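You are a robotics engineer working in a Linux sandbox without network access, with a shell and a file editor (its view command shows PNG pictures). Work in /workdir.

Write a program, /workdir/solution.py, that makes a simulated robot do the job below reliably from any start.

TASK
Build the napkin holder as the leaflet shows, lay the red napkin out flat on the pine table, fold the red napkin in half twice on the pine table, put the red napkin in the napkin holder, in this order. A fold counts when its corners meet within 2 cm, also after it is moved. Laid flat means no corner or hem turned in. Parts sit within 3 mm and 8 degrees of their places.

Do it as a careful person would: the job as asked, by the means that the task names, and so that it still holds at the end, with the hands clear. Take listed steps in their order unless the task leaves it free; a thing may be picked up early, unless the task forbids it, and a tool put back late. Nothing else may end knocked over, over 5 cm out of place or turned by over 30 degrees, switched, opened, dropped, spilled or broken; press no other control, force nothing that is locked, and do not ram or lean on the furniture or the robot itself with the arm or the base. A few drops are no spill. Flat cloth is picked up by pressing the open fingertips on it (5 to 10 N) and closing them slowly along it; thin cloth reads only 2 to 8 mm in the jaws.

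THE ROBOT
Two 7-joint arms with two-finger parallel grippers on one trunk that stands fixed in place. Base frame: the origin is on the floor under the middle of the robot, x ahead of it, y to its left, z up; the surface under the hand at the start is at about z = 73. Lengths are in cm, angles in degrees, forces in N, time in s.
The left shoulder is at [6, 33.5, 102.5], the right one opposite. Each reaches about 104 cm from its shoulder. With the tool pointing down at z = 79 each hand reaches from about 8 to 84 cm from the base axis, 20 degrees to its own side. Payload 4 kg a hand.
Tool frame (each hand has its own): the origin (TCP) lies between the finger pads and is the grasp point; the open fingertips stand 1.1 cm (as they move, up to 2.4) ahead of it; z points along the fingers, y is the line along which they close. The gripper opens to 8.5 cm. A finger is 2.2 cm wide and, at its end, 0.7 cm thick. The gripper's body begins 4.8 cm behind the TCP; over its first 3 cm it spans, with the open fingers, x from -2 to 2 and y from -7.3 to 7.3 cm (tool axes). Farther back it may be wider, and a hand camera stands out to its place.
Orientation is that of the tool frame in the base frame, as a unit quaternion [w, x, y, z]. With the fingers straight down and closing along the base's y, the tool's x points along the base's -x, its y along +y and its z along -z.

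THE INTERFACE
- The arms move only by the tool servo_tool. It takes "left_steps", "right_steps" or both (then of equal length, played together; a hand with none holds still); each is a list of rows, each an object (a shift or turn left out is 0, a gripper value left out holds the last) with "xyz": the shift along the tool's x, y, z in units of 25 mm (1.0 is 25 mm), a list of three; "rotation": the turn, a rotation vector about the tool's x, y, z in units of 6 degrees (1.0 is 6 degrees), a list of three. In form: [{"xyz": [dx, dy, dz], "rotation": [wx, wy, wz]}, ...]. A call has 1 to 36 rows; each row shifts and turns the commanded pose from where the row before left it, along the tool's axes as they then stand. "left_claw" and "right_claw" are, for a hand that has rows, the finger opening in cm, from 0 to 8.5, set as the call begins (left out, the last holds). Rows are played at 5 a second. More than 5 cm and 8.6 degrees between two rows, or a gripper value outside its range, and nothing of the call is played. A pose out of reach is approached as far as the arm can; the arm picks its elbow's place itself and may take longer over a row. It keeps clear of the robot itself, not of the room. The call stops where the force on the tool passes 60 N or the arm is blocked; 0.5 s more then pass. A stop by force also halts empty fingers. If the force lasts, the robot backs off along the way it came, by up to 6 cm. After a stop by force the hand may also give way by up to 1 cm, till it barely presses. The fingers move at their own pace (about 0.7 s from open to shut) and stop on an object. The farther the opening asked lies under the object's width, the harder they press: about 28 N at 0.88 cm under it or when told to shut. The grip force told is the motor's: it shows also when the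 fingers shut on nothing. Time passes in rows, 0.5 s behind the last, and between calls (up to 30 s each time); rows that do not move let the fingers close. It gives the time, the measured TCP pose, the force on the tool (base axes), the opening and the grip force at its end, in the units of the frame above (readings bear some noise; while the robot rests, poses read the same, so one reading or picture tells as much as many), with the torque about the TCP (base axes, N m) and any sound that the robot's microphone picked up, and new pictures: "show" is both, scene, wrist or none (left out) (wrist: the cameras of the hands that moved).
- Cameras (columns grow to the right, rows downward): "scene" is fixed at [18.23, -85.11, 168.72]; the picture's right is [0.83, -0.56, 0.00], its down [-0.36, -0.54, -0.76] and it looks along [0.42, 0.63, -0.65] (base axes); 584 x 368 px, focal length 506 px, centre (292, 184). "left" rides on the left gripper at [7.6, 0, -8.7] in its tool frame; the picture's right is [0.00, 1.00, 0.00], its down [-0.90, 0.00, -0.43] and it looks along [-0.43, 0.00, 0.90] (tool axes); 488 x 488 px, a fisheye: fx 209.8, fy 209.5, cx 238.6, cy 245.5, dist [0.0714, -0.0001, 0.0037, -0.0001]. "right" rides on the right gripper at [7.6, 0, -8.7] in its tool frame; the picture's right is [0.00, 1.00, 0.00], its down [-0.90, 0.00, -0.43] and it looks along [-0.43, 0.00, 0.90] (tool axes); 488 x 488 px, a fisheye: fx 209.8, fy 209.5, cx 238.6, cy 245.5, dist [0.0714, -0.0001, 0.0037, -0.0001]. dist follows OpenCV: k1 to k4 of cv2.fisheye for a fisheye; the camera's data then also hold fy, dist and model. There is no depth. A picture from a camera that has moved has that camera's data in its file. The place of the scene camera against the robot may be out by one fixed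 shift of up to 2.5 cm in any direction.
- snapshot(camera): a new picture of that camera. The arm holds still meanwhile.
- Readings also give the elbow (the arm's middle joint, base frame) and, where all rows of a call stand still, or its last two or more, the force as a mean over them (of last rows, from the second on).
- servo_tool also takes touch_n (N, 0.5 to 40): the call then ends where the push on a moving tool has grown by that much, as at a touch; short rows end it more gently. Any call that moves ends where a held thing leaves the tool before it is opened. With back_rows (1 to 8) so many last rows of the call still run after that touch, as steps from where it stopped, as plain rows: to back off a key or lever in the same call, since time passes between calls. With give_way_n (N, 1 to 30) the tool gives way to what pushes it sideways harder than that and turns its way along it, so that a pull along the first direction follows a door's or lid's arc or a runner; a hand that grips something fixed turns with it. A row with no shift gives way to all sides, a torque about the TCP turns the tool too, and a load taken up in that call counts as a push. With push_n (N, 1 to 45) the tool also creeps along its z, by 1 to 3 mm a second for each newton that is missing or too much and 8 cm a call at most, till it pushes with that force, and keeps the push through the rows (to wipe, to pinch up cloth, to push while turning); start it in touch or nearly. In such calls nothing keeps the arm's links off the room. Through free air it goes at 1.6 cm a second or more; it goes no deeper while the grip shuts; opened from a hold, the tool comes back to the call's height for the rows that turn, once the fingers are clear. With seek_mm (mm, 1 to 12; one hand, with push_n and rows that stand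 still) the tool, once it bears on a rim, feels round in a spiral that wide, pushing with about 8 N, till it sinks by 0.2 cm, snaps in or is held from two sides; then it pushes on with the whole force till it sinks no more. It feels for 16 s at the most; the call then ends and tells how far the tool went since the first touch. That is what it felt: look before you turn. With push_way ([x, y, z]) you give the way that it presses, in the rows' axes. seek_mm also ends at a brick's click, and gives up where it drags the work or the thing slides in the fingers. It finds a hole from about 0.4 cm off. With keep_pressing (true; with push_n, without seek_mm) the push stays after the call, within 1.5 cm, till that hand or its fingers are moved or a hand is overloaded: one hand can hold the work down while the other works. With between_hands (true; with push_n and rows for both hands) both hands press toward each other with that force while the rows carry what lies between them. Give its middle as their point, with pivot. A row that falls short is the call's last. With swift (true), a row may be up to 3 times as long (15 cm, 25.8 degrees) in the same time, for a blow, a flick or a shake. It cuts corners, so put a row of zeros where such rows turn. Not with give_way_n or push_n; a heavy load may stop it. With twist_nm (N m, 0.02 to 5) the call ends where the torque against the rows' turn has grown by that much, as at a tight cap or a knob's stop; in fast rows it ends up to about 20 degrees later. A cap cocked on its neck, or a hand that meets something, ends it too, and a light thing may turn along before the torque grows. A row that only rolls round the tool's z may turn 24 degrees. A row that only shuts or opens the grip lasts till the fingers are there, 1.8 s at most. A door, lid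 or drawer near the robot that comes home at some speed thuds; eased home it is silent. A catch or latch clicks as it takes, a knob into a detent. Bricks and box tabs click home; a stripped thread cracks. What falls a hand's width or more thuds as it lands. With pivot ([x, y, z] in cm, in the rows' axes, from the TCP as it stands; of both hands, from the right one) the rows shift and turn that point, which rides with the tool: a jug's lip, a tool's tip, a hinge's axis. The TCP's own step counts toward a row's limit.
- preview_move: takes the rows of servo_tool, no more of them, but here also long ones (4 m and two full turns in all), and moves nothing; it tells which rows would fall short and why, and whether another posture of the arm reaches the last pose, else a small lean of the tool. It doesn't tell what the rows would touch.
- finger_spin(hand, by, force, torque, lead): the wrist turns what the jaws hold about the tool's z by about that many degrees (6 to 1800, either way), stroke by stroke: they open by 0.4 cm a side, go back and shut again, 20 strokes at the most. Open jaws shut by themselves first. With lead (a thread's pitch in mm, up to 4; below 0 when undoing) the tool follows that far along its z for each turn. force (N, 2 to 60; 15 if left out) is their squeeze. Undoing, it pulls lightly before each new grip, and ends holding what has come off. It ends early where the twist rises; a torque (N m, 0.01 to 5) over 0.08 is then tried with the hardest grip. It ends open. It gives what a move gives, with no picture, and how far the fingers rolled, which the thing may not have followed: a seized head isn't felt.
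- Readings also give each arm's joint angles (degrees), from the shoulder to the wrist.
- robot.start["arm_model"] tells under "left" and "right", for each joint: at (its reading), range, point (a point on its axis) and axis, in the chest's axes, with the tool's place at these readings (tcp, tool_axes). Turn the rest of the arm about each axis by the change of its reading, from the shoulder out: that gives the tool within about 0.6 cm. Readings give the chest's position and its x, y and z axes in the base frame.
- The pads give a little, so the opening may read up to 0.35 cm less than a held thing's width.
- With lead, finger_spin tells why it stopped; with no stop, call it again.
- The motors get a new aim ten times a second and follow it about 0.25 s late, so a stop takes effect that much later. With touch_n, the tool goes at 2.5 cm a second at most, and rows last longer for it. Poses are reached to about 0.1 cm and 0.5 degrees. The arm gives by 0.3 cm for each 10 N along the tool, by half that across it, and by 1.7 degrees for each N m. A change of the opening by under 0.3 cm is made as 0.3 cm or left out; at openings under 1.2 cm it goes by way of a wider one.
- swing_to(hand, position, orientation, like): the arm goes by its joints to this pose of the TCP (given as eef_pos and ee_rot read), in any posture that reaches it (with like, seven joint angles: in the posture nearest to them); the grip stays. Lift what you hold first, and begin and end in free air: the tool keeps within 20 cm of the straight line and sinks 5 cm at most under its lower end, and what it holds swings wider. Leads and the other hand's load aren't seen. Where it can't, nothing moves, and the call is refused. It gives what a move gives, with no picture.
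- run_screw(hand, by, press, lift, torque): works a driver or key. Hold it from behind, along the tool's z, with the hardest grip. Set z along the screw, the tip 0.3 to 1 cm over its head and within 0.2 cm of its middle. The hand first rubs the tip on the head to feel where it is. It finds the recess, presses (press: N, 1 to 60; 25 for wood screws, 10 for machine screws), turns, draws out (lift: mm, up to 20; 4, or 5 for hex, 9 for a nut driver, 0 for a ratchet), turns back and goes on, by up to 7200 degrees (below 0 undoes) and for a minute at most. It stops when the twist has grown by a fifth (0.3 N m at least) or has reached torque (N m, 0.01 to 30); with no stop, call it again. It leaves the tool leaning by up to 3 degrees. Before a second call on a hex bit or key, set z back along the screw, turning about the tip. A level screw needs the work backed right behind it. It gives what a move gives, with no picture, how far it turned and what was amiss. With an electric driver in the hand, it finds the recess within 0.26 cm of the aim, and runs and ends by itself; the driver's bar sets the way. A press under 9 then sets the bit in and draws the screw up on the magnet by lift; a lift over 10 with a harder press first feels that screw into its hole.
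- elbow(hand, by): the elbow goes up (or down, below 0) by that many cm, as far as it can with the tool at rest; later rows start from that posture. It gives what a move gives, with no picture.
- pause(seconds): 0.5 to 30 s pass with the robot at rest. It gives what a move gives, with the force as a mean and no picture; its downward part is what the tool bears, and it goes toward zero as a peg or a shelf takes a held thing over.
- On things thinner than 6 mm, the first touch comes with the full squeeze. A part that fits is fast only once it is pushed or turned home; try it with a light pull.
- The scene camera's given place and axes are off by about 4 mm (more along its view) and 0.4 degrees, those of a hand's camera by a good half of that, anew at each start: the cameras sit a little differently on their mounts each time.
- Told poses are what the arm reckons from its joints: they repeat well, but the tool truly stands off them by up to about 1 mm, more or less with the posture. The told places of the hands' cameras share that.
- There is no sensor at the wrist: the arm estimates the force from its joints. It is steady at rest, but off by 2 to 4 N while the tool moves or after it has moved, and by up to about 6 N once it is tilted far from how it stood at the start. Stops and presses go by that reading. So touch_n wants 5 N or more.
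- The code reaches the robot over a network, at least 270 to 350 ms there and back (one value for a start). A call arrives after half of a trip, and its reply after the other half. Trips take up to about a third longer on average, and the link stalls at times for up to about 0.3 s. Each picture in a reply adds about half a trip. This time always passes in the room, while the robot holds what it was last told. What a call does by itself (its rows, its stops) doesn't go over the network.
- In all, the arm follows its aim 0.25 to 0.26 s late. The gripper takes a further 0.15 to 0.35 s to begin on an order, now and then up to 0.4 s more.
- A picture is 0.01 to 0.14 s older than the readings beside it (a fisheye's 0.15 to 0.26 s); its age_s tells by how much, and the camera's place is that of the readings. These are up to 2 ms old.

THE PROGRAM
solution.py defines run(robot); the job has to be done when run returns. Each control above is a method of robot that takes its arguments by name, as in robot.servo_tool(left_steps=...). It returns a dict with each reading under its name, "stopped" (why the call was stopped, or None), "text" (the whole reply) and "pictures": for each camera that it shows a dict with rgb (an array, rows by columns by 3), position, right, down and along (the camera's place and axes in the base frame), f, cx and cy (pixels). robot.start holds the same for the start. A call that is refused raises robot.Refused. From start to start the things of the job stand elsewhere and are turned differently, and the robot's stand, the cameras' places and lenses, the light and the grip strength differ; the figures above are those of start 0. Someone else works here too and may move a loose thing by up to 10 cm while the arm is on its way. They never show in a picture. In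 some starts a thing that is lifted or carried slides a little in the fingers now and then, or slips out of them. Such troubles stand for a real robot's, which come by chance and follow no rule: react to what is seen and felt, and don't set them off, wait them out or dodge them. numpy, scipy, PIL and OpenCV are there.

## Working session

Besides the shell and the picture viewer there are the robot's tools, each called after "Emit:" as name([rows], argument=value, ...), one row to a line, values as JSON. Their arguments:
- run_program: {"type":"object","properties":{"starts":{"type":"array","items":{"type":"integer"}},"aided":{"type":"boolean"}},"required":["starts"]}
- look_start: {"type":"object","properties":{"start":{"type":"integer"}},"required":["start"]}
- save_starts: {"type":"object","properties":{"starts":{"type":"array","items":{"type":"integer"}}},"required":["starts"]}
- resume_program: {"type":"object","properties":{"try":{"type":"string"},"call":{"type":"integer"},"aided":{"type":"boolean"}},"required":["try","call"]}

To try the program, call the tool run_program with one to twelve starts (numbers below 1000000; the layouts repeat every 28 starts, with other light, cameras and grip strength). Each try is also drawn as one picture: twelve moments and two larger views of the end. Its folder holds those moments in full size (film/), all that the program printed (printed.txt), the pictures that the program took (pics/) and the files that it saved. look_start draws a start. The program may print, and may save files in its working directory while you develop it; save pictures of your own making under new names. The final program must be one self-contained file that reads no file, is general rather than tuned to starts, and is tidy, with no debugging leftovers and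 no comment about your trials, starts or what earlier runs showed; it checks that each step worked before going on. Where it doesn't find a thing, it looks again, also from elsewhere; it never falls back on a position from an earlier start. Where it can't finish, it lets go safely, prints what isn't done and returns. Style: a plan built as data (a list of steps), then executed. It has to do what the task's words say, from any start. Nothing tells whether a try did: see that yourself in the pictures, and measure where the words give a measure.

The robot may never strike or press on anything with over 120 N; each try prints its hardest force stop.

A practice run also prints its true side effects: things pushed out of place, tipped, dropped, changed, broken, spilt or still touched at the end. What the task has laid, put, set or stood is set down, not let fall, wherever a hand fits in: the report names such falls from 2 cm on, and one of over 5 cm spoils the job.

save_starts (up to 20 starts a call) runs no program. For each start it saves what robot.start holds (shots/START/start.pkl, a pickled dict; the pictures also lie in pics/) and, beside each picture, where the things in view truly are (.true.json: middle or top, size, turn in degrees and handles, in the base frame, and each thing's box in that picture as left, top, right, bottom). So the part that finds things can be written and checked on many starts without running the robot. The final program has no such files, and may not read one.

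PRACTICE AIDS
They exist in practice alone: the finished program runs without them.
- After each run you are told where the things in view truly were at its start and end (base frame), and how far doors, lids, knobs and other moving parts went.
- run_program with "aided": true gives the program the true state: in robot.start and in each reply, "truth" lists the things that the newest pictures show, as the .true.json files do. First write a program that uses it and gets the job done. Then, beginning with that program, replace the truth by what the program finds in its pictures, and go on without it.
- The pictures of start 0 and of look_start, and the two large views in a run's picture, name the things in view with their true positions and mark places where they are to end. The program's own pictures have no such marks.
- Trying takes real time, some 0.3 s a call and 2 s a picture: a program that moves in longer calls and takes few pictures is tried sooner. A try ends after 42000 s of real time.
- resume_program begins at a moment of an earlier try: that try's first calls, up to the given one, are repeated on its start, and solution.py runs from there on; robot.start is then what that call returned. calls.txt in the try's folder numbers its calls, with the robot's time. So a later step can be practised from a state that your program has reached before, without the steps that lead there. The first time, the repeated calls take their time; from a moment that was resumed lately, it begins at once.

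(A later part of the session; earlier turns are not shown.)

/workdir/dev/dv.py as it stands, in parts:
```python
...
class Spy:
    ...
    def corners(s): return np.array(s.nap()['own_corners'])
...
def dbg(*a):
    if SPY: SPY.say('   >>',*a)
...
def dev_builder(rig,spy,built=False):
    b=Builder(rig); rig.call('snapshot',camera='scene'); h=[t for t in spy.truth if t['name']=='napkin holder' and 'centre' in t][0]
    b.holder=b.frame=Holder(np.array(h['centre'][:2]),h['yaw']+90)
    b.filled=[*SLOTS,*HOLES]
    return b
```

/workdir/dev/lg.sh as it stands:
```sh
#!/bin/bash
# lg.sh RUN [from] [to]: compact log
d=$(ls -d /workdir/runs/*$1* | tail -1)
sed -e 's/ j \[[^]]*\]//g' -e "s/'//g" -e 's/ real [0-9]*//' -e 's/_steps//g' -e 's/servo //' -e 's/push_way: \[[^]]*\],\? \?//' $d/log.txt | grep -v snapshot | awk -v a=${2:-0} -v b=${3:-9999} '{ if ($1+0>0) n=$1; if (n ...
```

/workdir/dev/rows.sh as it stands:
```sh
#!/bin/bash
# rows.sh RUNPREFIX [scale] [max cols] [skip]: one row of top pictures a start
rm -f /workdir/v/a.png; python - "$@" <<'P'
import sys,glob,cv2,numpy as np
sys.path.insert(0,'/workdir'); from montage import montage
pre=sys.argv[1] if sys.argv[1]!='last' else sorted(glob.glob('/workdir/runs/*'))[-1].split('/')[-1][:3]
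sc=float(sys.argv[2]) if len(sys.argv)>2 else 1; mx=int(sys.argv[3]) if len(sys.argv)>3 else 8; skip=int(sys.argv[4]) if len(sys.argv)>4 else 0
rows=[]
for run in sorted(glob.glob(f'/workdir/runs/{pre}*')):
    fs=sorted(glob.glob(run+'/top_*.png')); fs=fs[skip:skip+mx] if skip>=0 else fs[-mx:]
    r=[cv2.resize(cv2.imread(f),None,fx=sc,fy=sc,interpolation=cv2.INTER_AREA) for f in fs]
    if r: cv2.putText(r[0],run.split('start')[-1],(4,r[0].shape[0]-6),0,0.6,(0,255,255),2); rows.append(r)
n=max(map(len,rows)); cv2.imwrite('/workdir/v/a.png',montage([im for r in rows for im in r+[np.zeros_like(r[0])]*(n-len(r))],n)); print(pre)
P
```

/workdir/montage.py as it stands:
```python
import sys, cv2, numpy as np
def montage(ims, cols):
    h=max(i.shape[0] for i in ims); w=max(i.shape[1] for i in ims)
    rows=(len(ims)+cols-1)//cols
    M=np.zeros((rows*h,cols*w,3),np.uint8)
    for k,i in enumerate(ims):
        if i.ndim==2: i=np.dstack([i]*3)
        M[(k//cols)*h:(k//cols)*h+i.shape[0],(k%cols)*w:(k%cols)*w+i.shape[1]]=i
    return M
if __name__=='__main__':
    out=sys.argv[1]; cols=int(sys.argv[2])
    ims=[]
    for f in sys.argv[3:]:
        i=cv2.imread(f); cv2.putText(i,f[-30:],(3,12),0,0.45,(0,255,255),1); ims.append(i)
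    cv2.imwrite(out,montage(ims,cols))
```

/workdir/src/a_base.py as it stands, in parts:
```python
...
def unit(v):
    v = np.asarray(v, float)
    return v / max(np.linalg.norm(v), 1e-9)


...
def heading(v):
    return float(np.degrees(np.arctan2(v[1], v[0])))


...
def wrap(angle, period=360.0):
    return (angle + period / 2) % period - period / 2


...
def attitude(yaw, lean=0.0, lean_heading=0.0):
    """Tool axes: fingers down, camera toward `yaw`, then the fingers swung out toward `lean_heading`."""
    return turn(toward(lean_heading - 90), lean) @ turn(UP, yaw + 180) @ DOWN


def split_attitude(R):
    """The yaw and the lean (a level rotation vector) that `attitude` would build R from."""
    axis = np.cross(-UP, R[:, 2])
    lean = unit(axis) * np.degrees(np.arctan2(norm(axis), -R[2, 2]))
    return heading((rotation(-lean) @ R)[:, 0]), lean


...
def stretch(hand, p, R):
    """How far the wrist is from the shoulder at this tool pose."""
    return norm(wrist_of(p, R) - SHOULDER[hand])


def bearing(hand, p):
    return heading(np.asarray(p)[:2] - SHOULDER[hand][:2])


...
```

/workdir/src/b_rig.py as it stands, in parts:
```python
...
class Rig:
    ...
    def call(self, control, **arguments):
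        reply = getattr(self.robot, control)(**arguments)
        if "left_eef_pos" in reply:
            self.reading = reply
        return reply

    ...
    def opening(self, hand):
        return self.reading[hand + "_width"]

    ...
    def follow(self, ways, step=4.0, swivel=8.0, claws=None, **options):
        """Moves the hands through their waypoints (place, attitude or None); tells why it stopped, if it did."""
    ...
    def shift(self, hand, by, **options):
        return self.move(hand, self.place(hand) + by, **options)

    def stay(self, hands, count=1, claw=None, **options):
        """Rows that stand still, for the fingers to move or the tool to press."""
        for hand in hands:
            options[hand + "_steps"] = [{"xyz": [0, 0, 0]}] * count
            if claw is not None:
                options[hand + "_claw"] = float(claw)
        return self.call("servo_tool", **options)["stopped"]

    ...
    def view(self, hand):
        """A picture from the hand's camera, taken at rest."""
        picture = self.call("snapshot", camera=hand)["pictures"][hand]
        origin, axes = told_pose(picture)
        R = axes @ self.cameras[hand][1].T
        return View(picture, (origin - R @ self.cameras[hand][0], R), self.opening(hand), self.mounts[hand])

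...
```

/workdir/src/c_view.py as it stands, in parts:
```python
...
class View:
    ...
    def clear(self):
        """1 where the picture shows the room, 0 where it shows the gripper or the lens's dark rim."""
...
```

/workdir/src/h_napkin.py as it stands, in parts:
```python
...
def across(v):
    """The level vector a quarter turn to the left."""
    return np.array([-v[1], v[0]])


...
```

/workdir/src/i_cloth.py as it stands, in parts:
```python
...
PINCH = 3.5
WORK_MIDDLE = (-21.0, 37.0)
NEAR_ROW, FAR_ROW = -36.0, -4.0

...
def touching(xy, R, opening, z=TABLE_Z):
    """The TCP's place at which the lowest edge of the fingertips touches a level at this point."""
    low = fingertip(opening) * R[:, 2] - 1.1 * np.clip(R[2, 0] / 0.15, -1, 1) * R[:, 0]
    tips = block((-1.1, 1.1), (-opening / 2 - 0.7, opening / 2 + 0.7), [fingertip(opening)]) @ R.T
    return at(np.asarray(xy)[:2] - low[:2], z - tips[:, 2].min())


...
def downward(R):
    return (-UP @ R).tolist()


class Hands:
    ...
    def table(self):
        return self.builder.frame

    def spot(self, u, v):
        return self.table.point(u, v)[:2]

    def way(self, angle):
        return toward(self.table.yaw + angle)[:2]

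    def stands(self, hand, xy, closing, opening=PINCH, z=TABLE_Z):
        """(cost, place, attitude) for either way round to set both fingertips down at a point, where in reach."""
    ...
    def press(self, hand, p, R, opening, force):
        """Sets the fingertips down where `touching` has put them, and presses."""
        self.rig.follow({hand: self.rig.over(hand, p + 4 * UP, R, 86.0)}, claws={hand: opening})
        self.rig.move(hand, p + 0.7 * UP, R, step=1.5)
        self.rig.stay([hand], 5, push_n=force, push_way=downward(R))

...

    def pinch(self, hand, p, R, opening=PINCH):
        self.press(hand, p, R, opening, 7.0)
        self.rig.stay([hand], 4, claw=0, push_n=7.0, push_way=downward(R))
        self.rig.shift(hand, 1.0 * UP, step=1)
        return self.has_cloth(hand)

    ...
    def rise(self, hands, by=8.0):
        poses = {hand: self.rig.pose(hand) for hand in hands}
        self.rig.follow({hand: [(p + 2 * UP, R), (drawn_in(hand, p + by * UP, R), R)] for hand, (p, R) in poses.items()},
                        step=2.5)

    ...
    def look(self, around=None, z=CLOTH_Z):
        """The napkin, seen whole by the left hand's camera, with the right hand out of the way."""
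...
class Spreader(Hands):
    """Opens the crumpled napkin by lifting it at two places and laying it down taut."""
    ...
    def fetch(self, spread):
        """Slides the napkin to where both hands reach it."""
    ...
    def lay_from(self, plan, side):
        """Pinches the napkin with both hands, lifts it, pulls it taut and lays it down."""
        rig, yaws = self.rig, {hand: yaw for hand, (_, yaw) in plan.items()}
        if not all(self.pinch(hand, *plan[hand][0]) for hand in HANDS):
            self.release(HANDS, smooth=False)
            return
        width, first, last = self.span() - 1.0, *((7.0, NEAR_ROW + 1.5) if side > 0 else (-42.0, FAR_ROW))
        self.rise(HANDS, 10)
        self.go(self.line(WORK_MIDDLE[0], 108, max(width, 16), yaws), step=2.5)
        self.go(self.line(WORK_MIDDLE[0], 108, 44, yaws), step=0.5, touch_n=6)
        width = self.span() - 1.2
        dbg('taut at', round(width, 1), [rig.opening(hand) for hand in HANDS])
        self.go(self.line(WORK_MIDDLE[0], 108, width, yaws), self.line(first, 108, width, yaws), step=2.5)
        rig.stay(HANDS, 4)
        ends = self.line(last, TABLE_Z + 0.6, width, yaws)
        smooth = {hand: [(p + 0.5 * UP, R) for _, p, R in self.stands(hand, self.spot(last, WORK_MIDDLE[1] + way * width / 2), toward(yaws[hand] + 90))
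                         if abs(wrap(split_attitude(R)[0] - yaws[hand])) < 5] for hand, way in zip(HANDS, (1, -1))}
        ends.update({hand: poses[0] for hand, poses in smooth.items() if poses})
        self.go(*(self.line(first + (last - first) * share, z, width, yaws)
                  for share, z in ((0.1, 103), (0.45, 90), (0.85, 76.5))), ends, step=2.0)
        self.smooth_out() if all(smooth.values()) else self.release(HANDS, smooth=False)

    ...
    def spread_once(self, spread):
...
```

```bash
cd /workdir; sed -i 's/^NEAR_ROW, FAR_ROW = -36.0, -4.0/NEAR_ROW, FAR_ROW = -36.0, -8.0/; s/else (-42.0, FAR_ROW)/else (-43.5, FAR_ROW)/' src/i_cloth.py
cat > solution.py <<'P'
exec(open('/workdir/dev/off.py').read())
import os
V=int(os.getcwd().split('start')[-1])//28
def run(robot):
    global SPY
    SPY=spy=Spy(robot); rig=Rig(spy); b=dev_builder(rig,spy)
    rig.follow({'left':[PARK['left']],'right':[([50,-15,99],attitude(15,15,15))]})
    s=Spreader(rig,b)
    sp=s.look(s.spot(8,34)); s.fetch(sp); sp=s.look()
    for k in range(4):
        s.spread_once(sp); sp=s.look()
        if sp.area>0.92*SIDE**2: break
    Y={}
    def note(tag): rig.call('snapshot',camera='scene'); dbg(tag,spy.n,spy.corners().tolist(),[np.round(tip(h),1).tolist() for h in Y])
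    def tip(h): p,R=rig.pose(h); return p+2.45*R[:,2]
    def pose(h,q):
        for lean in range(0,64,2):
            R=attitude(Y[h],lean,bearing(h,q)) if h not in LEAN else attitude(Y[h],LEAN[h],s.table.yaw); p=q-2.45*R[:,2]
            if stretch(h,p,R)<70.5: break
        return p,R
    LEAN={}
    def go(*pts,**o): dbg(rig.follow({h:[pose(h,q[h]) for q in pts] for h in Y},**o))
    def pinch(H,C,op):
        Y.clear()
        for h,xy in H.items():
            if h in LEAN: R=attitude(heading(C)+(-90 if h=='left' else 90),LEAN[h],heading(C)-90); p=touching(xy,R,op)
            else: _,p,R=s.stands(h,xy,C,op)[0]
            Y[h]=split_attitude(R)[0]; dbg('pinch',s.pinch(h,p,R,op),rig.opening(h))
        note('pinched')
    def free(z=CLOTH_Z,around=None):
        rig.stay(list(Y),5,claw=3.5); s.rise(list(Y)); return s.look(around,z)
    def mid(sp,axis):
        m=(sp.box+np.roll(sp.box,-1,0))/2; return m[np.argmax(m@axis)],m[np.argmin(m@axis)]
    def lay(H,d,end,z0=73.0,back=22):
        c=np.mean(list(H.values()),0); Q=lambda u,z:{h:at(H[h]-c+end-u*d,z0+z) for h in H}
        go({h:at(H[h],92) for h in H},step=1.2); note('hang'); 
        for h in H: Y[h]+=TURN
        go(Q(back,19),step=1.5); rig.stay(list(H),5)
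        go(Q(back-3*(back>20),14),Q(back*0.6,10.5 if back>20 else 8),Q(back*0.27,4.5),Q(0,0.9),step=1.2); note('held')
    TURN=0
    a,c=mid(sp,s.way(90)); w=unit(a-c); d=across(w)
    H={'left':a-1.3*w,'right':c+1.3*w}; pinch(H,d,4.4); lay(H,d,s.spot(-33,37)); sp=free()
    a,c=mid(sp,s.way(0)); w=unit(a-c); d=across(w)
    if V%3==0:
        LEAN.update(left=-5,right=12); H={'left':a-1.5*w,'right':c+1.5*w}; pinch(H,d,4.4); lay(H,-d,s.spot(-25,20)); LEAN.clear(); out=-d
    else:
        H={'left':(a+c)/2+(V%3-1)*3*w}; pinch(H,d,4.4); TURN=-90; lay(H,-w,s.spot(-33,27)); out=-w
    sp=free(around=s.spot(-25,27))
    a,c=mid(sp,out); w=unit(a-c); K=V//3
    xy={0:a-0.7*w,1:a-2.3*w,2:c+2.3*w}[K]; out=-w if K==2 else w
    H={'right':xy}; TURN=wrap(s.table.yaw+180-heading(out))
    Y.clear(); _,p,R=min(s.stands('right',xy,w,3.8),key=lambda x:abs(wrap(split_attitude(x[2])[0]-40)+TURN))
    Y['right']=split_attitude(R)[0]; dbg('pinch',s.pinch('right',p,R,3.8),rig.opening('right')); note('pinched')
    lay(H,-s.way(0),s.spot(-8 if K==0 else -6,0),HOLDER_TOP,16 if K==0 else 14)
    free(HOLDER_TOP+0.5,s.spot(0,0))
P
```

```text
(no output)
```

Emit:
run_program(starts=[7,41,76,89,138,148,195,212], aided=true)

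```text
start 7: the program ran to its end; ended at 324 s after 137 calls; force stops 0; side effects: none; picture: runs/027_start7/film.png
truly, at the start (base frame, cm): napkin holder middle [65.4, -14.5, 75.0], turned -97.0 degrees; long picket fence middle [58.1, -49.6, 73.6], turned 20.0 degrees; long picket fence middle [67.6, -40.7, 76.3], turned 112.0 degrees; long picket fence middle [74.4, -41.9, 76.3], turned 63.0 degrees; turned green tree middle [61.0, -34.4, 77.4], turned -56.0 degrees; turned green tree middle [59.7, -40.2, 77.4], turned -69.0 degrees; turned green tree middle [54.5, -34.1, 77.4], turned -164.0 degrees; turned green tree middle [47.8, -22.8, 76.2], turned -117.0 degrees; red napkin middle [76.7, 23.4, 74.6], its own corners [[79.9, 24.8, 73.1], [81.3, 17.2, 73.1], [73.6, 13.2, 73.1], [72.3, 35.4, 73.1]], 31% lying open; pine table top [60.5, -33.8, 73.0], turned -96.0 degrees; napkin holder top [65.4, -14.5, 75.8], turned -97.0 degrees; brown project board middle [64.5, -22.7, 73.6], turned -97.0 degrees
truly, at the end (base frame, cm): napkin holder middle [65.4, -14.5, 75.0], turned -97.0 degrees; long picket fence middle [58.1, -49.6, 73.6], turned 20.0 degrees; long picket fence middle [67.6, -40.7, 76.3], turned 112.0 degrees; long picket fence middle [74.4, -41.9, 76.3], turned 63.0 degrees; turned green tree middle [61.0, -34.4, 77.4], turned -56.0 degrees; turned green tree middle [59.7, -40.2, 77.4], turned -69.0 degrees; turned green tree middle [54.5, -34.1, 77.4], turned -164.0 degrees; turned green tree middle [47.8, -22.8, 76.2], turned -117.0 degrees; red napkin middle [65.0, -13.3, 77.1], its own corners [[73.4, -1.8, 75.9], [69.3, -22.1, 75.9], [67.3, -25.0, 75.9], [59.9, -9.6, 75.8]], 26% lying open; pine table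 top [60.5, -33.8, 73.0], turned -96.0 degrees; napkin holder top [65.4, -14.5, 75.8], turned -97.0 degrees; brown project board middle [64.5, -22.7, 73.6], turned -97.0 degrees; napkin holder leaflet middle [90.6, -27.5, 86.3], turned -97.0 degrees

start 41: the program ran to its end; ended at 221 s after 95 calls; force stops 0; side effects: none; picture: runs/027_start41/film.png
truly, at the start (base frame, cm): napkin holder middle [68.1, 1.0, 75.0], turned -86.0 degrees; long picket fence middle [82.3, -20.7, 76.3], turned -86.0 degrees; long picket fence middle [77.1, -21.1, 76.3], turned -86.0 degrees; long picket fence middle [74.5, -25.5, 76.3], turned 94.0 degrees; turned green tree middle [65.5, -20.2, 77.4], turned -90.0 degrees; turned green tree middle [67.0, -34.7, 76.2], turned 32.0 degrees; turned green tree middle [49.7, -24.0, 76.2], turned 84.0 degrees; turned green tree middle [55.5, -24.8, 77.4], turned -120.0 degrees; red napkin middle [73.9, 31.5, 74.4], its own corners [[77.2, 34.8, 73.1], [81.8, 27.8, 73.8], [73.1, 17.2, 73.2], [64.8, 41.3, 73.1]], 36% lying open; pine table top [66.6, -20.4, 73.0], turned -86.0 degrees; napkin holder top [68.1, 1.0, 75.8], turned -86.0 degrees; brown project board middle [68.7, -7.2, 73.6], turned -86.0 degrees
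truly, at the end (base frame, cm): napkin holder middle [68.1, 1.0, 75.0], turned -86.0 degrees; long picket fence middle [82.3, -20.7, 76.3], turned -86.0 degrees; long picket fence middle [77.1, -21.1, 76.3], turned -86.0 degrees; long picket fence middle [74.5, -25.5, 76.3], turned 94.0 degrees; turned green tree middle [65.5, -20.2, 77.4], turned -90.0 degrees; turned green tree middle [67.0, -34.7, 76.2], turned 32.0 degrees; turned green tree middle [49.7, -24.0, 76.2], turned 84.0 degrees; turned green tree middle [55.5, -24.8, 77.4], turned -120.0 degrees; red napkin middle [39.7, 26.4, 73.4], its own corners [[48.0, 20.1, 73.1], [48.4, 19.8, 73.1], [46.5, 19.4, 73.1], [48.3, 21.5, 73.1]], 26% lying open; pine table top [66.6, -20.4, 73.0], turned -86.0 degrees; napkin holder top [68.1, 1.0, 75.8], turned -86.0 degrees; brown project board middle [68.7, -7.2, 73.6], turned -86.0 degrees

start 76: the program ran to its end; ended at 281 s after 121 calls; force stops 0; side effects: none; picture: runs/027_start76/film.png
truly, at the start (base frame, cm): napkin holder middle [70.7, -9.8, 75.0], turned -85.0 degrees; long picket fence middle [86.6, -38.8, 76.3], turned 105.0 degrees; long picket fence middle [67.6, -37.8, 76.3], turned -160.0 degrees; long picket fence middle [76.3, -38.6, 76.3], turned 77.0 degrees; turned green tree middle [71.8, -29.2, 77.4], turned 150.0 degrees; turned green tree middle [70.3, -46.4, 76.2], turned 39.0 degrees; turned green tree middle [58.2, -28.2, 77.4], turned -66.0 degrees; turned green tree middle [55.6, -37.8, 76.2], turned 157.0 degrees; red napkin middle [76.3, 32.7, 74.6], its own corners [[79.4, 35.7, 73.1], [82.3, 28.3, 73.9], [74.1, 24.1, 73.1], [70.4, 44.3, 73.1]], 32% lying open; pine table top [69.5, -31.3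, 73.0], turned -85.0 degrees; napkin holder top [70.7, -9.8, 75.8], turned -85.0 degrees; brown project board middle [71.5, -18.1, 73.6], turned -85.0 degrees
truly, at the end (base frame, cm): napkin holder middle [70.7, -9.8, 75.0], turned -85.0 degrees; long picket fence middle [86.6, -38.8, 76.3], turned 105.0 degrees; long picket fence middle [67.6, -37.8, 76.3], turned -160.0 degrees; long picket fence middle [76.3, -38.6, 76.3], turned 77.0 degrees; turned green tree middle [71.8, -29.2, 77.4], turned 150.0 degrees; turned green tree middle [70.3, -46.4, 76.2], turned 39.0 degrees; turned green tree middle [58.2, -28.2, 77.4], turned -66.0 degrees; turned green tree middle [55.6, -37.8, 76.2], turned 157.0 degrees; red napkin middle [44.4, 24.6, 74.0], its own corners [[50.0, 38.7, 73.1], [50.5, 29.4, 73.1], [51.3, 25.8, 73.2], [51.2, 11.2, 73.5]], 39% lying open; pine table top [69.5, -31.3, 73.0], turned -85.0 degrees; napkin holder top [70.7, -9.8, 75.8], turned -85.0 degrees; brown project board middle [71.5, -18.1, 73.6], turned -85.0 degrees

start 89: the program ran to its end; ended at 248 s after 105 calls; force stops 0; side effects: none; picture: runs/027_start89/film.png
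truly, at the start (base frame, cm): napkin holder middle [62.9, -7.4, 75.0], turned -91.0 degrees; long picket fence middle [70.8, -43.3, 73.6], turned -159.0 degrees; long picket fence middle [57.2, -39.8, 76.0], turned 121.0 degrees; long picket fence middle [64.6, -30.2, 76.3], turned -91.0 degrees; turned green tree middle [74.5, -28.4, 77.4], turned 94.0 degrees; turned green tree middle [56.7, -26.8, 77.4], turned -174.0 degrees; turned green tree middle [45.0, -20.8, 76.2], turned -70.0 degrees; turned green tree middle [40.8, -32.4, 74.3], turned 117.0 degrees; red napkin middle [70.7, 29.2, 74.7], its own corners [[73.6, 33.2, 73.0], [77.6, 27.5, 75.1], [71.3, 16.3, 73.1], [62.1, 37.6, 73.8]], 32% lying open; pine table top [59.5, -28.6, 73.0], turned -91.0 degrees; napkin holder top [62.9, -7.4, 75.8], turned -91.0 degrees; brown project board middle [62.8, -15.7, 73.6], turned -91.0 degrees
truly, at the end (base frame, cm): napkin holder middle [62.9, -7.4, 75.0], turned -91.0 degrees; long picket fence middle [70.8, -43.3, 73.6], turned -159.0 degrees; long picket fence middle [57.2, -39.8, 76.0], turned 121.0 degrees; long picket fence middle [64.6, -30.2, 76.3], turned -91.0 degrees; turned green tree middle [74.5, -28.4, 77.4], turned 94.0 degrees; turned green tree middle [56.7, -26.8, 77.4], turned -174.0 degrees; turned green tree middle [45.0, -20.8, 76.2], turned -70.0 degrees; turned green tree middle [40.8, -32.4, 74.3], turned 117.0 degrees; red napkin middle [32.2, 19.9, 73.4], its own corners [[19.7, 29.2, 72.9], [46.1, 25.3, 73.1], [43.6, 27.2, 73.7], [22.4, 25.5, 73.1]], 38% lying open; pine table top [59.5, -28.6, 73.0], turned -91.0 degrees; napkin holder top [62.9, -7.4, 75.8], turned -91.0 degrees; brown project board middle [62.8, -15.7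, 73.6], turned -91.0 degrees

start 138: the program ran to its end; ended at 215 s after 95 calls; force stops 0; side effects: none; picture: runs/027_start138/film.png
truly, at the start (base frame, cm): napkin holder middle [65.0, -3.8, 75.0], turned -90.0 degrees; long picket fence middle [70.1, -39.1, 75.7], turned -67.0 degrees; long picket fence middle [72.2, -26.6, 76.3], turned -90.0 degrees; long picket fence middle [67.0, -26.6, 76.3], turned -90.0 degrees; turned green tree middle [61.9, -41.6, 74.3], turned 1.0 degrees; turned green tree middle [58.5, -29.8, 77.4], turned 117.0 degrees; turned green tree middle [52.7, -24.8, 77.4], turned -2.0 degrees; turned green tree middle [44.1, -28.3, 76.2], turned 159.0 degrees; red napkin middle [69.8, 32.1, 74.9], its own corners [[73.8, 34.3, 73.1], [74.3, 23.9, 76.5], [67.7, 21.4, 73.1], [61.7, 42.5, 73.2]], 35% lying open; pine table top [61.8, -25.0, 73.0], turned -90.0 degrees; napkin holder top [65.0, -3.8, 75.8], turned -90.0 degrees; brown project board middle [65.0, -12.1, 73.6], turned -90.0 degrees
truly, at the end (base frame, cm): napkin holder middle [65.0, -3.8, 75.0], turned -90.0 degrees; long picket fence middle [70.1, -39.1, 75.7], turned -67.0 degrees; long picket fence middle [72.2, -26.6, 76.3], turned -90.0 degrees; long picket fence middle [67.0, -26.6, 76.3], turned -90.0 degrees; turned green tree middle [61.9, -41.6, 74.3], turned 1.0 degrees; turned green tree middle [58.5, -29.8, 77.4], turned 117.0 degrees; turned green tree middle [52.7, -24.8, 77.4], turned -2.0 degrees; turned green tree middle [44.1, -28.3, 76.2], turned 159.0 degrees; red napkin middle [38.0, 23.1, 73.5], its own corners [[46.3, 17.2, 73.5], [45.0, 15.7, 73.5], [45.4, 15.1, 73.1], [45.8, 16.9, 73.3]], 26% lying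 open; pine table top [61.8, -25.0, 73.0], turned -90.0 degrees; napkin holder top [65.0, -3.8, 75.8], turned -90.0 degrees; brown project board middle [65.0, -12.1, 73.6], turned -90.0 degrees

start 148: the program ran to its end; ended at 381 s after 156 calls; force stops 0; side effects: none; picture: runs/027_start148/film.png
truly, at the start (base frame, cm): napkin holder middle [66.1, -6.8, 75.0], turned -89.0 degrees; long picket fence middle [76.5, -41.9, 73.6], turned 163.0 degrees; long picket fence middle [63.2, -43.1, 75.1], turned -17.0 degrees; long picket fence middle [66.4, -27.4, 76.3], turned -113.0 degrees; turned green tree middle [74.7, -31.6, 77.4], turned 13.0 degrees; turned green tree middle [60.3, -33.5, 77.4], turned 37.0 degrees; turned green tree middle [45.5, -32.0, 76.2], turned 172.0 degrees; turned green tree middle [54.9, -24.3, 77.4], turned -127.0 degrees; red napkin middle [71.9, 26.6, 74.7], its own corners [[75.7, 28.3, 73.0], [77.5, 20.5, 73.1], [70.6, 19.1, 73.0], [63.1, 38.8, 73.1]], 35% lying open; pine table top [63.5, -28.2, 73.0], turned -89.0 degrees; napkin holder top [66.1, -6.8, 75.8], turned -89.0 degrees; brown project board middle [66.3, -15.1, 73.6], turned -89.0 degrees
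truly, at the end (base frame, cm): napkin holder middle [66.1, -6.8, 75.0], turned -89.0 degrees; long picket fence middle [76.5, -41.9, 73.6], turned 163.0 degrees; long picket fence middle [63.2, -43.1, 75.1], turned -17.0 degrees; long picket fence middle [66.4, -27.4, 76.3], turned -113.0 degrees; turned green tree middle [74.7, -31.6, 77.4], turned 13.0 degrees; turned green tree middle [60.3, -33.5, 77.4], turned 37.0 degrees; turned green tree middle [45.5, -32.0, 76.2], turned 172.0 degrees; turned green tree middle [54.9, -24.3, 77.4], turned -127.0 degrees; red napkin middle [39.6, 24.2, 74.3], its own corners [[40.7, 18.8, 73.1], [46.3, 35.2, 74.1], [46.7, 17.5, 73.1], [44.8, 16.8, 74.0]], 30% lying open; pine table top [63.5, -28.2, 73.0], turned -89.0 degrees; napkin holder top [66.1, -6.8, 75.8], turned -89.0 degrees; brown project board middle [66.3, -15.1, 73.6], turned -89.0 degrees

start 195: the program ran to its end; ended at 359 s after 155 calls; force stops 0; side effects: none; picture: runs/027_start195/film.png
truly, at the start (base frame, cm): napkin holder middle [67.0, -9.9, 75.0], turned -92.0 degrees; long picket fence middle [75.7, -27.8, 76.3], turned -12.0 degrees; long picket fence middle [65.8, -33.9, 76.3], turned -178.0 degrees; long picket fence middle [76.1, -43.5, 75.8], turned -39.0 degrees; turned green tree middle [61.0, -39.6, 77.4], turned -33.0 degrees; turned green tree middle [67.1, -44.0, 76.2], turned 18.0 degrees; turned green tree middle [49.7, -27.4, 76.2], turned 81.0 degrees; turned green tree middle [49.7, -35.4, 76.2], turned 8.0 degrees; red napkin middle [72.0, 29.5, 74.4], its own corners [[76.4, 33.6, 73.1], [79.7, 25.1, 73.4], [70.3, 23.3, 73.1], [62.7, 39.7, 73.2]], 36% lying open; pine table top [63.2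, -31.1, 73.0], turned -92.0 degrees; napkin holder top [67.0, -9.9, 75.8], turned -92.0 degrees; brown project board middle [66.7, -18.2, 73.6], turned -92.0 degrees
truly, at the end (base frame, cm): napkin holder middle [67.0, -9.9, 75.0], turned -92.0 degrees; long picket fence middle [75.7, -27.8, 76.3], turned -12.0 degrees; long picket fence middle [65.8, -33.9, 76.3], turned -178.0 degrees; long picket fence middle [76.1, -43.5, 75.8], turned -39.0 degrees; turned green tree middle [61.0, -39.6, 77.4], turned -33.0 degrees; turned green tree middle [67.1, -44.0, 76.2], turned 18.0 degrees; turned green tree middle [49.7, -27.4, 76.2], turned 81.0 degrees; turned green tree middle [49.7, -35.4, 76.2], turned 8.0 degrees; red napkin middle [41.3, 18.6, 73.8], its own corners [[42.4, 28.4, 75.8], [48.6, 24.3, 73.1], [51.0, 23.3, 73.1], [43.5, 28.2, 74.0]], 28% lying open; pine table top [63.2, -31.1, 73.0], turned -92.0 degrees; napkin holder top [67.0, -9.9, 75.8], turned -92.0 degrees; brown project board middle [66.7, -18.2, 73.6], turned -92.0 degrees

start 212: the program ran to its end; ended at 310 s after 141 calls; force stops 0; side effects: none; picture: runs/027_start212/film.png
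truly, at the start (base frame, cm): napkin holder middle [66.6, 1.3, 75.0], turned -89.0 degrees; long picket fence middle [77.0, -26.6, 76.3], turned -31.0 degrees; long picket fence middle [73.6, -33.0, 75.1], turned 177.0 degrees; long picket fence middle [65.3, -24.2, 76.3], turned -149.0 degrees; turned green tree middle [77.3, -16.3, 77.4], turned -168.0 degrees; turned green tree middle [61.9, -30.7, 76.2], turned -18.0 degrees; turned green tree middle [46.9, -13.2, 76.2], turned 78.0 degrees; turned green tree middle [55.5, -25.6, 77.4], turned -89.0 degrees; red napkin middle [70.4, 36.3, 74.7], its own corners [[74.1, 39.3, 73.1], [79.2, 33.1, 73.1], [69.5, 28.7, 73.1], [64.9, 47.7, 73.1]], 32% lying open; pine table top [63.8, -20.0, 73.0], turned -89.0 degrees; napkin holder top [66.6, 1.3, 75.8], turned -89.0 degrees; brown project board middle [66.8, -7.0, 73.6], turned -89.0 degrees
truly, at the end (base frame, cm): napkin holder middle [66.6, 1.3, 75.0], turned -89.0 degrees; long picket fence middle [77.0, -26.6, 76.3], turned -31.0 degrees; long picket fence middle [73.6, -33.0, 75.1], turned 177.0 degrees; long picket fence middle [65.3, -24.2, 76.3], turned -149.0 degrees; turned green tree middle [77.3, -16.3, 77.4], turned -168.0 degrees; turned green tree middle [61.9, -30.7, 76.2], turned -18.0 degrees; turned green tree middle [46.9, -13.2, 76.2], turned 78.0 degrees; turned green tree middle [55.5, -25.6, 77.4], turned -89.0 degrees; red napkin middle [36.2, 24.5, 74.2], its own corners [[47.1, 18.8, 73.5], [47.3, 21.4, 73.2], [32.6, 15.7, 73.1], [36.4, 17.7, 73.1]], 23% lying open; pine table top [63.8, -20.0, 73.0], turned -89.0 degrees; napkin holder top [66.6, 1.3, 75.8], turned -89.0 degrees; brown project board middle [66.8, -7.0, 73.6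], turned -89.0 degrees
```

```bash
cd /workdir; dev/rows.sh last 0.5 8 1; for s in 7 41 76 89 138 148 195 212; do echo == $s $((s/28)); W=170 dev/lg.sh 027_start$s | grep '>>' | grep -v -e None -e pinched -e held | sed -n '/pinch/,$p' | sed 's/look .*\]\]/look/' | tr -d ' ' | cut -c3- | tr '\n' ' '; echo; done
```

```text
027
== 7 0
pinchTrue0.2 pinchTrue0.8 hang77[[44.7,40.2,76.1],[45.6,40.5,78.8],[46.2,10.5,79.3],[45.9,9.5,77.4]][[45.7,38.7,92.1],[47.1,10.9,92.0]] look0.49top75.0sides2.131.41.231.3diag31.331.5 pinchTrue0.75 hang94[[49.9,38.7,73.1],[51.3,28.6,79.0],[50.9,27.9,79.6],[51.1,11.4,73.5]][[44.4,24.8,92.1]] look0.39top77.3sides9.33.714.627.5diag13.018.2 pinchFalse0.0 fellshort hang110[[50.0,38.7,73.1],[50.5,29.4,73.1],[51.3,25.8,73.2],[51.2,11.2,73.5]][[42.0,6.8,87.6]] look0.39top77.3sides9.33.714.627.5diag13.018.2 look0.39top77.3sides9.33.714.627.5diag13.018.2 
== 41 1
pinchTrue0.2 pinchTrue0.2 hang51[[42.4,51.2,77.8],[43.0,50.6,77.7],[47.0,20.5,77.9],[46.1,20.5,77.7]][[43.2,49.7,92.0],[47.1,22.0,92.0]] look0.49top74.9sides0.830.91.131.1diag31.230.8 pinchTrue0.29 hang68[[44.8,38.3,77.3],[45.4,39.1,77.4],[46.8,36.5,78.5],[45.2,36.7,77.3]][[39.2,36.2,92.0]] look0.26top75.6sides0.51.92.81.4diag1.71.7 pinchFalse0.0 fellshort hang84[[48.0,20.1,73.1],[48.4,19.8,73.1],[46.5,19.4,73.1],[48.3,21.5,73.1]][[37.3,15.1,88.0]] fellshort look0.26top75.6sides0.51.92.81.4diag1.71.7 look0.26top75.6sides0.51.92.81.4diag1.71.7 
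== 76 2
pinchTrue0.2 pinchTrue0.8 hang77[[44.7,40.2,76.1],[45.6,40.5,78.8],[46.2,10.5,79.3],[45.9,9.5,77.4]][[45.7,38.7,92.1],[47.1,10.9,92.0]] look0.49top75.0sides2.131.41.231.3diag31.331.5 pinchTrue0.75 hang94[[49.9,38.7,73.1],[51.3,28.6,79.0],[50.9,27.9,79.6],[51.1,11.4,73.5]][[44.4,24.8,92.1]] look0.39top77.3sides9.33.714.627.5diag13.018.2 pinchFalse0.0 fellshort hang110[[50.0,38.7,73.1],[50.5,29.4,73.1],[51.3,25.8,73.2],[51.2,11.2,73.5]][[42.0,6.8,87.6]] look0.39top77.3sides9.33.714.627.5diag13.018.2 look0.39top77.3sides9.33.714.627.5diag13.018.2 
== 89 3
pinchTrue0.16 pinchTrue0.16 hang53[[42.7,45.5,77.8],[44.0,45.2,78.1],[44.5,14.4,77.6],[43.3,14.8,77.7]][[43.5,44.3,92.0],[44.1,16.3,92.1]] look0.49top75.3sides1.730.60.831.4diag31.930.2 pinchTrue0.8 pinchTrue0.76 hang75[[27.3,32.1,73.1],[44.6,31.6,78.8],[44.5,31.4,77.7],[28.7,27.1,73.1]][[43.3,30.9,91.8],[32.3,30.2,92.1]] look0.38top75.6sides26.73.221.34.6diag24.023.7 pinchFalse0.0 fellshort hang92[[19.7,29.2,72.9],[46.1,25.3,73.1],[43.6,27.2,73.7],[22.4,25.5,73.1]][[38.1,12.7,86.4]] look0.38top75.6sides26.73.221.34.6diag24.023.7 look0.38top75.6sides26.73.221.34.6diag24.023.7 look0.38top75.6sides26.73.221.34.6diag24.023.7 
== 138 4
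pinchTrue0.2 pinchTrue0.2 hang51[[43.1,48.8,77.9],[45.2,48.3,78.1],[45.2,17.6,77.6],[44.3,18.4,77.6]][[44.7,46.9,92.0],[45.5,19.6,91.8]] look0.5top75.2sides1.731.31.331.3diag32.530.1 pinchTrue0.31 hang68[[43.7,35.3,77.0],[43.2,37.5,78.3],[44.9,35.3,77.3],[44.2,34.2,77.2]][[38.9,33.7,92.0]] look0.26top76.3sides2.00.81.90.6diag2.31.5 pinchFalse0.0 fellshort hang84[[46.3,17.2,73.5],[45.0,15.7,73.5],[45.4,15.1,73.1],[45.8,16.9,73.3]][[35.5,13.3,86.7]] look0.26top76.3sides2.00.81.90.6diag2.31.5 look0.26top76.3sides2.00.81.90.6diag2.31.5 
== 148 5
pinchTrue0.2 pinchTrue0.28 hang112[[57.4,13.1,89.2],[46.2,39.7,85.0],[44.2,42.7,74.2],[47.3,19.1,73.1]][[48.4,42.2,92.0],[55.9,16.1,92.0]] look0.56top75.4sides29.16.225.613.9diag33.423.7 pinchTrue0.31 hang129[[48.4,21.5,73.1],[38.9,42.4,73.8],[48.6,36.9,78.9],[46.9,37.5,80.4]][[43.4,35.2,92.1]] look0.3top77.0sides17.417.72.24.6diag6.118.5 pinchFalse0.0 fellshort hang145[[40.7,18.8,73.1],[46.3,35.2,74.1],[46.7,17.5,73.1],[44.8,16.8,74.0]][[37.9,10.9,86.8]] look0.3top77.0sides17.417.72.24.6diag6.118.5 look0.3top77.0sides17.417.72.24.6diag6.118.5 
== 195 6
pinchTrue0.19 pinchTrue1.01 hang105[[46.7,43.9,77.5],[46.0,41.1,80.4],[45.5,12.6,79.0],[45.1,13.4,77.6]][[47.4,42.3,92.0],[46.0,14.6,92.0]] look0.49top74.2sides4.428.41.531.1diag32.027.7 pinchTrue0.19 pinchTrue0.31 hang127[[41.4,28.5,73.1],[45.3,26.9,79.8],[49.2,26.0,78.5],[41.6,26.8,73.1]][[47.7,27.3,92.1],[36.1,28.2,92.0]] fellshort look0.28top76.2sides7.92.69.02.1diag10.46.5 pinchFalse0.0 fellshort hang144[[42.4,28.4,75.8],[48.6,24.3,73.1],[51.0,23.3,73.1],[43.5,28.2,74.0]][[42.4,11.2,86.6]] look0.28top76.2sides7.92.69.02.1diag10.46.5 look0.28top76.2sides7.92.69.02.1diag10.46.5 
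== 212 7
pinchTrue0.28 pinchFalse0.0 hang97[[45.0,52.6,78.2],[46.4,53.8,79.2],[55.5,33.8,73.1],[33.6,32.8,73.2]][[44.6,50.1,92.0],[47.2,22.5,92.0]] look0.37top77.1sides3.722.619.414.5diag20.817.7 pinchTrue0.43 hang114[[44.5,52.4,77.1],[44.8,51.0,78.5],[49.2,41.7,80.9],[44.3,43.3,80.5]][[44.5,46.6,92.0]] look0.23top76.8sides2.615.84.310.8diag14.811.5 pinchFalse0.0 fellshort hang130[[47.1,18.8,73.5],[47.3,21.4,73.2],[32.6,15.7,73.1],[36.4,17.7,73.1]][[39.2,19.9,86.1]] look0.23top76.8sides2.615.84.310.8diag14.811.5 look0.23top76.8sides2.615.84.310.8diag14.811.5 
```

View /workdir/v/a.png

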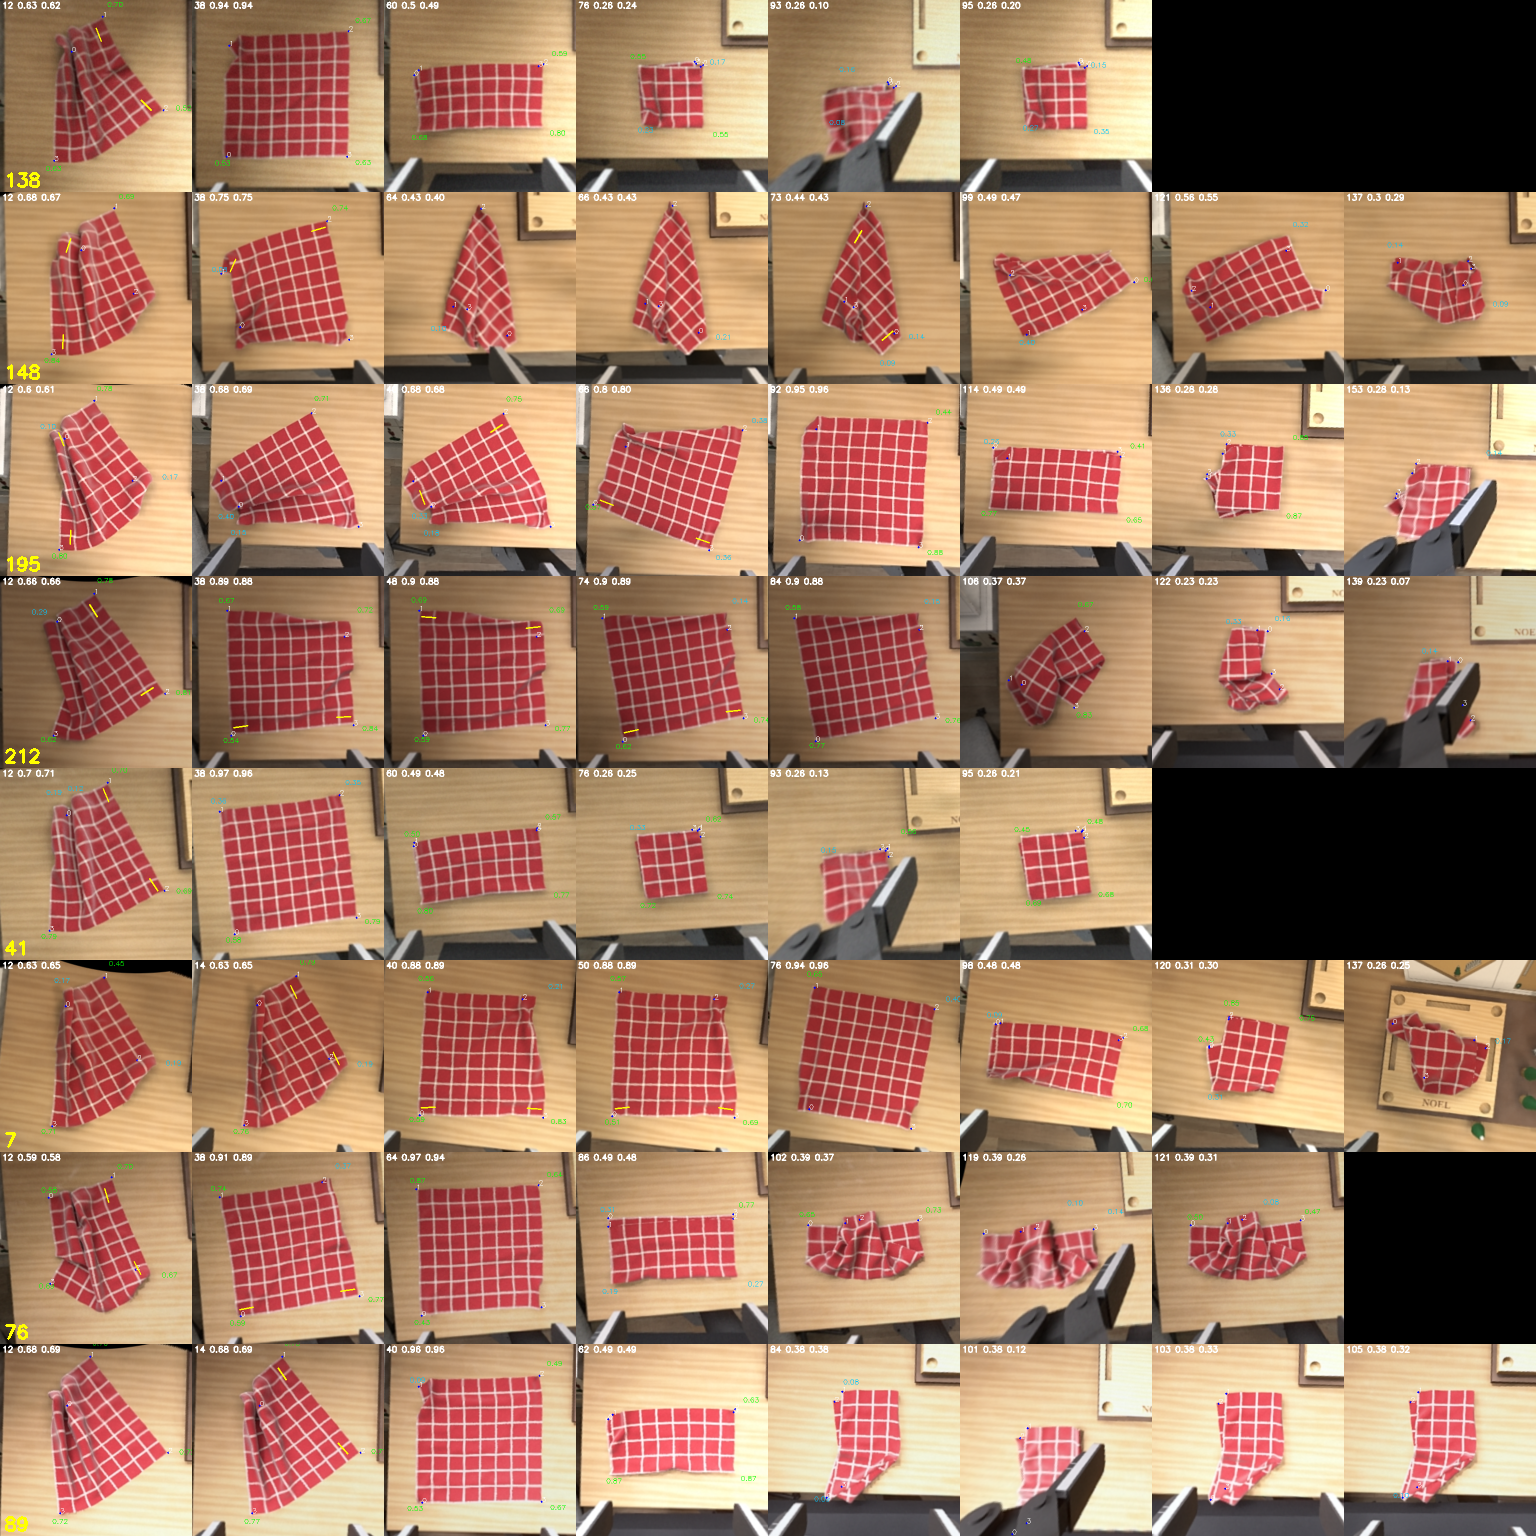

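```bash
cd /workdir; sed -i 's#runs/\*$1\* | tail#runs/*$1 | tail#' dev/lg.sh
python - <<'P'
s=open('src/i_cloth.py').read()
s=s.replace('''    def pinch(self, hand, p, R, opening=PINCH):
        self.press(hand, p, R, opening, 7.0)
        self.rig.stay([hand], 4, claw=0, push_n=7.0, push_way=downward(R))''','''    def pinch(self, hand, p, R, opening=PINCH, force=7.0):
        self.press(hand, p, R, opening, force)
        self.twist = self.rig.reading[hand + "_ft_torque"] @ R
        self.rig.stay([hand], 4, claw=0, push_n=force, push_way=downward(R))''')
open('src/i_cloth.py','w').write(s)
s=open('solution.py').read()
i=s.index("    a,c=mid(sp,s.way(0)); w=unit(a-c); d=across(w)")
open('dev/head1.py','w').write(s[:i])
s=s[:i]+'''    a,c=mid(sp,s.way(0)); w=unit(a-c); d=across(w)
    F,OP=[(7,4.4),(14,4.4),(25,4.4),(14,3.2),(14,5.6),(4,4.4)][V%6]
    def trial(xy,d,tag):
        rig.call('snapshot',camera='scene'); c0=spy.corners()
        _,p,R=s.stands('left',xy,d,OP)[0]; s.pinch('left',p,R,OP,F); rig.shift('left',2*UP,step=1)
        rig.view('left'); wd=rig.opening('left'); c1=spy.corners()
        dbg('trial',F,OP,tag,spy.n,'w',wd,'tq',round(s.twist[0],2),'moved',np.round((c1-c0)[:,:2]@d,1).tolist(),'top',spy.nap()['top_z'])
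        rig.shift('left',-2.6*UP,step=1); rig.stay(['left'],3,push_n=7,push_way=downward(R)); rig.stay(['left'],4,claw=OP+0.8,push_n=7,push_way=downward(R)); s.rise(['left'],5)
    for off in (7.8,-7.8,0):
        for ins in (1.5,7.5):
            rig.call('snapshot',camera='scene'); trial(spy.corners().mean(0)[:2]-ins*w+off*d,d,(off,ins))
    sp=s.look()
'''
open('solution.py','w').write(s)
P
```

```text
(no output)
```

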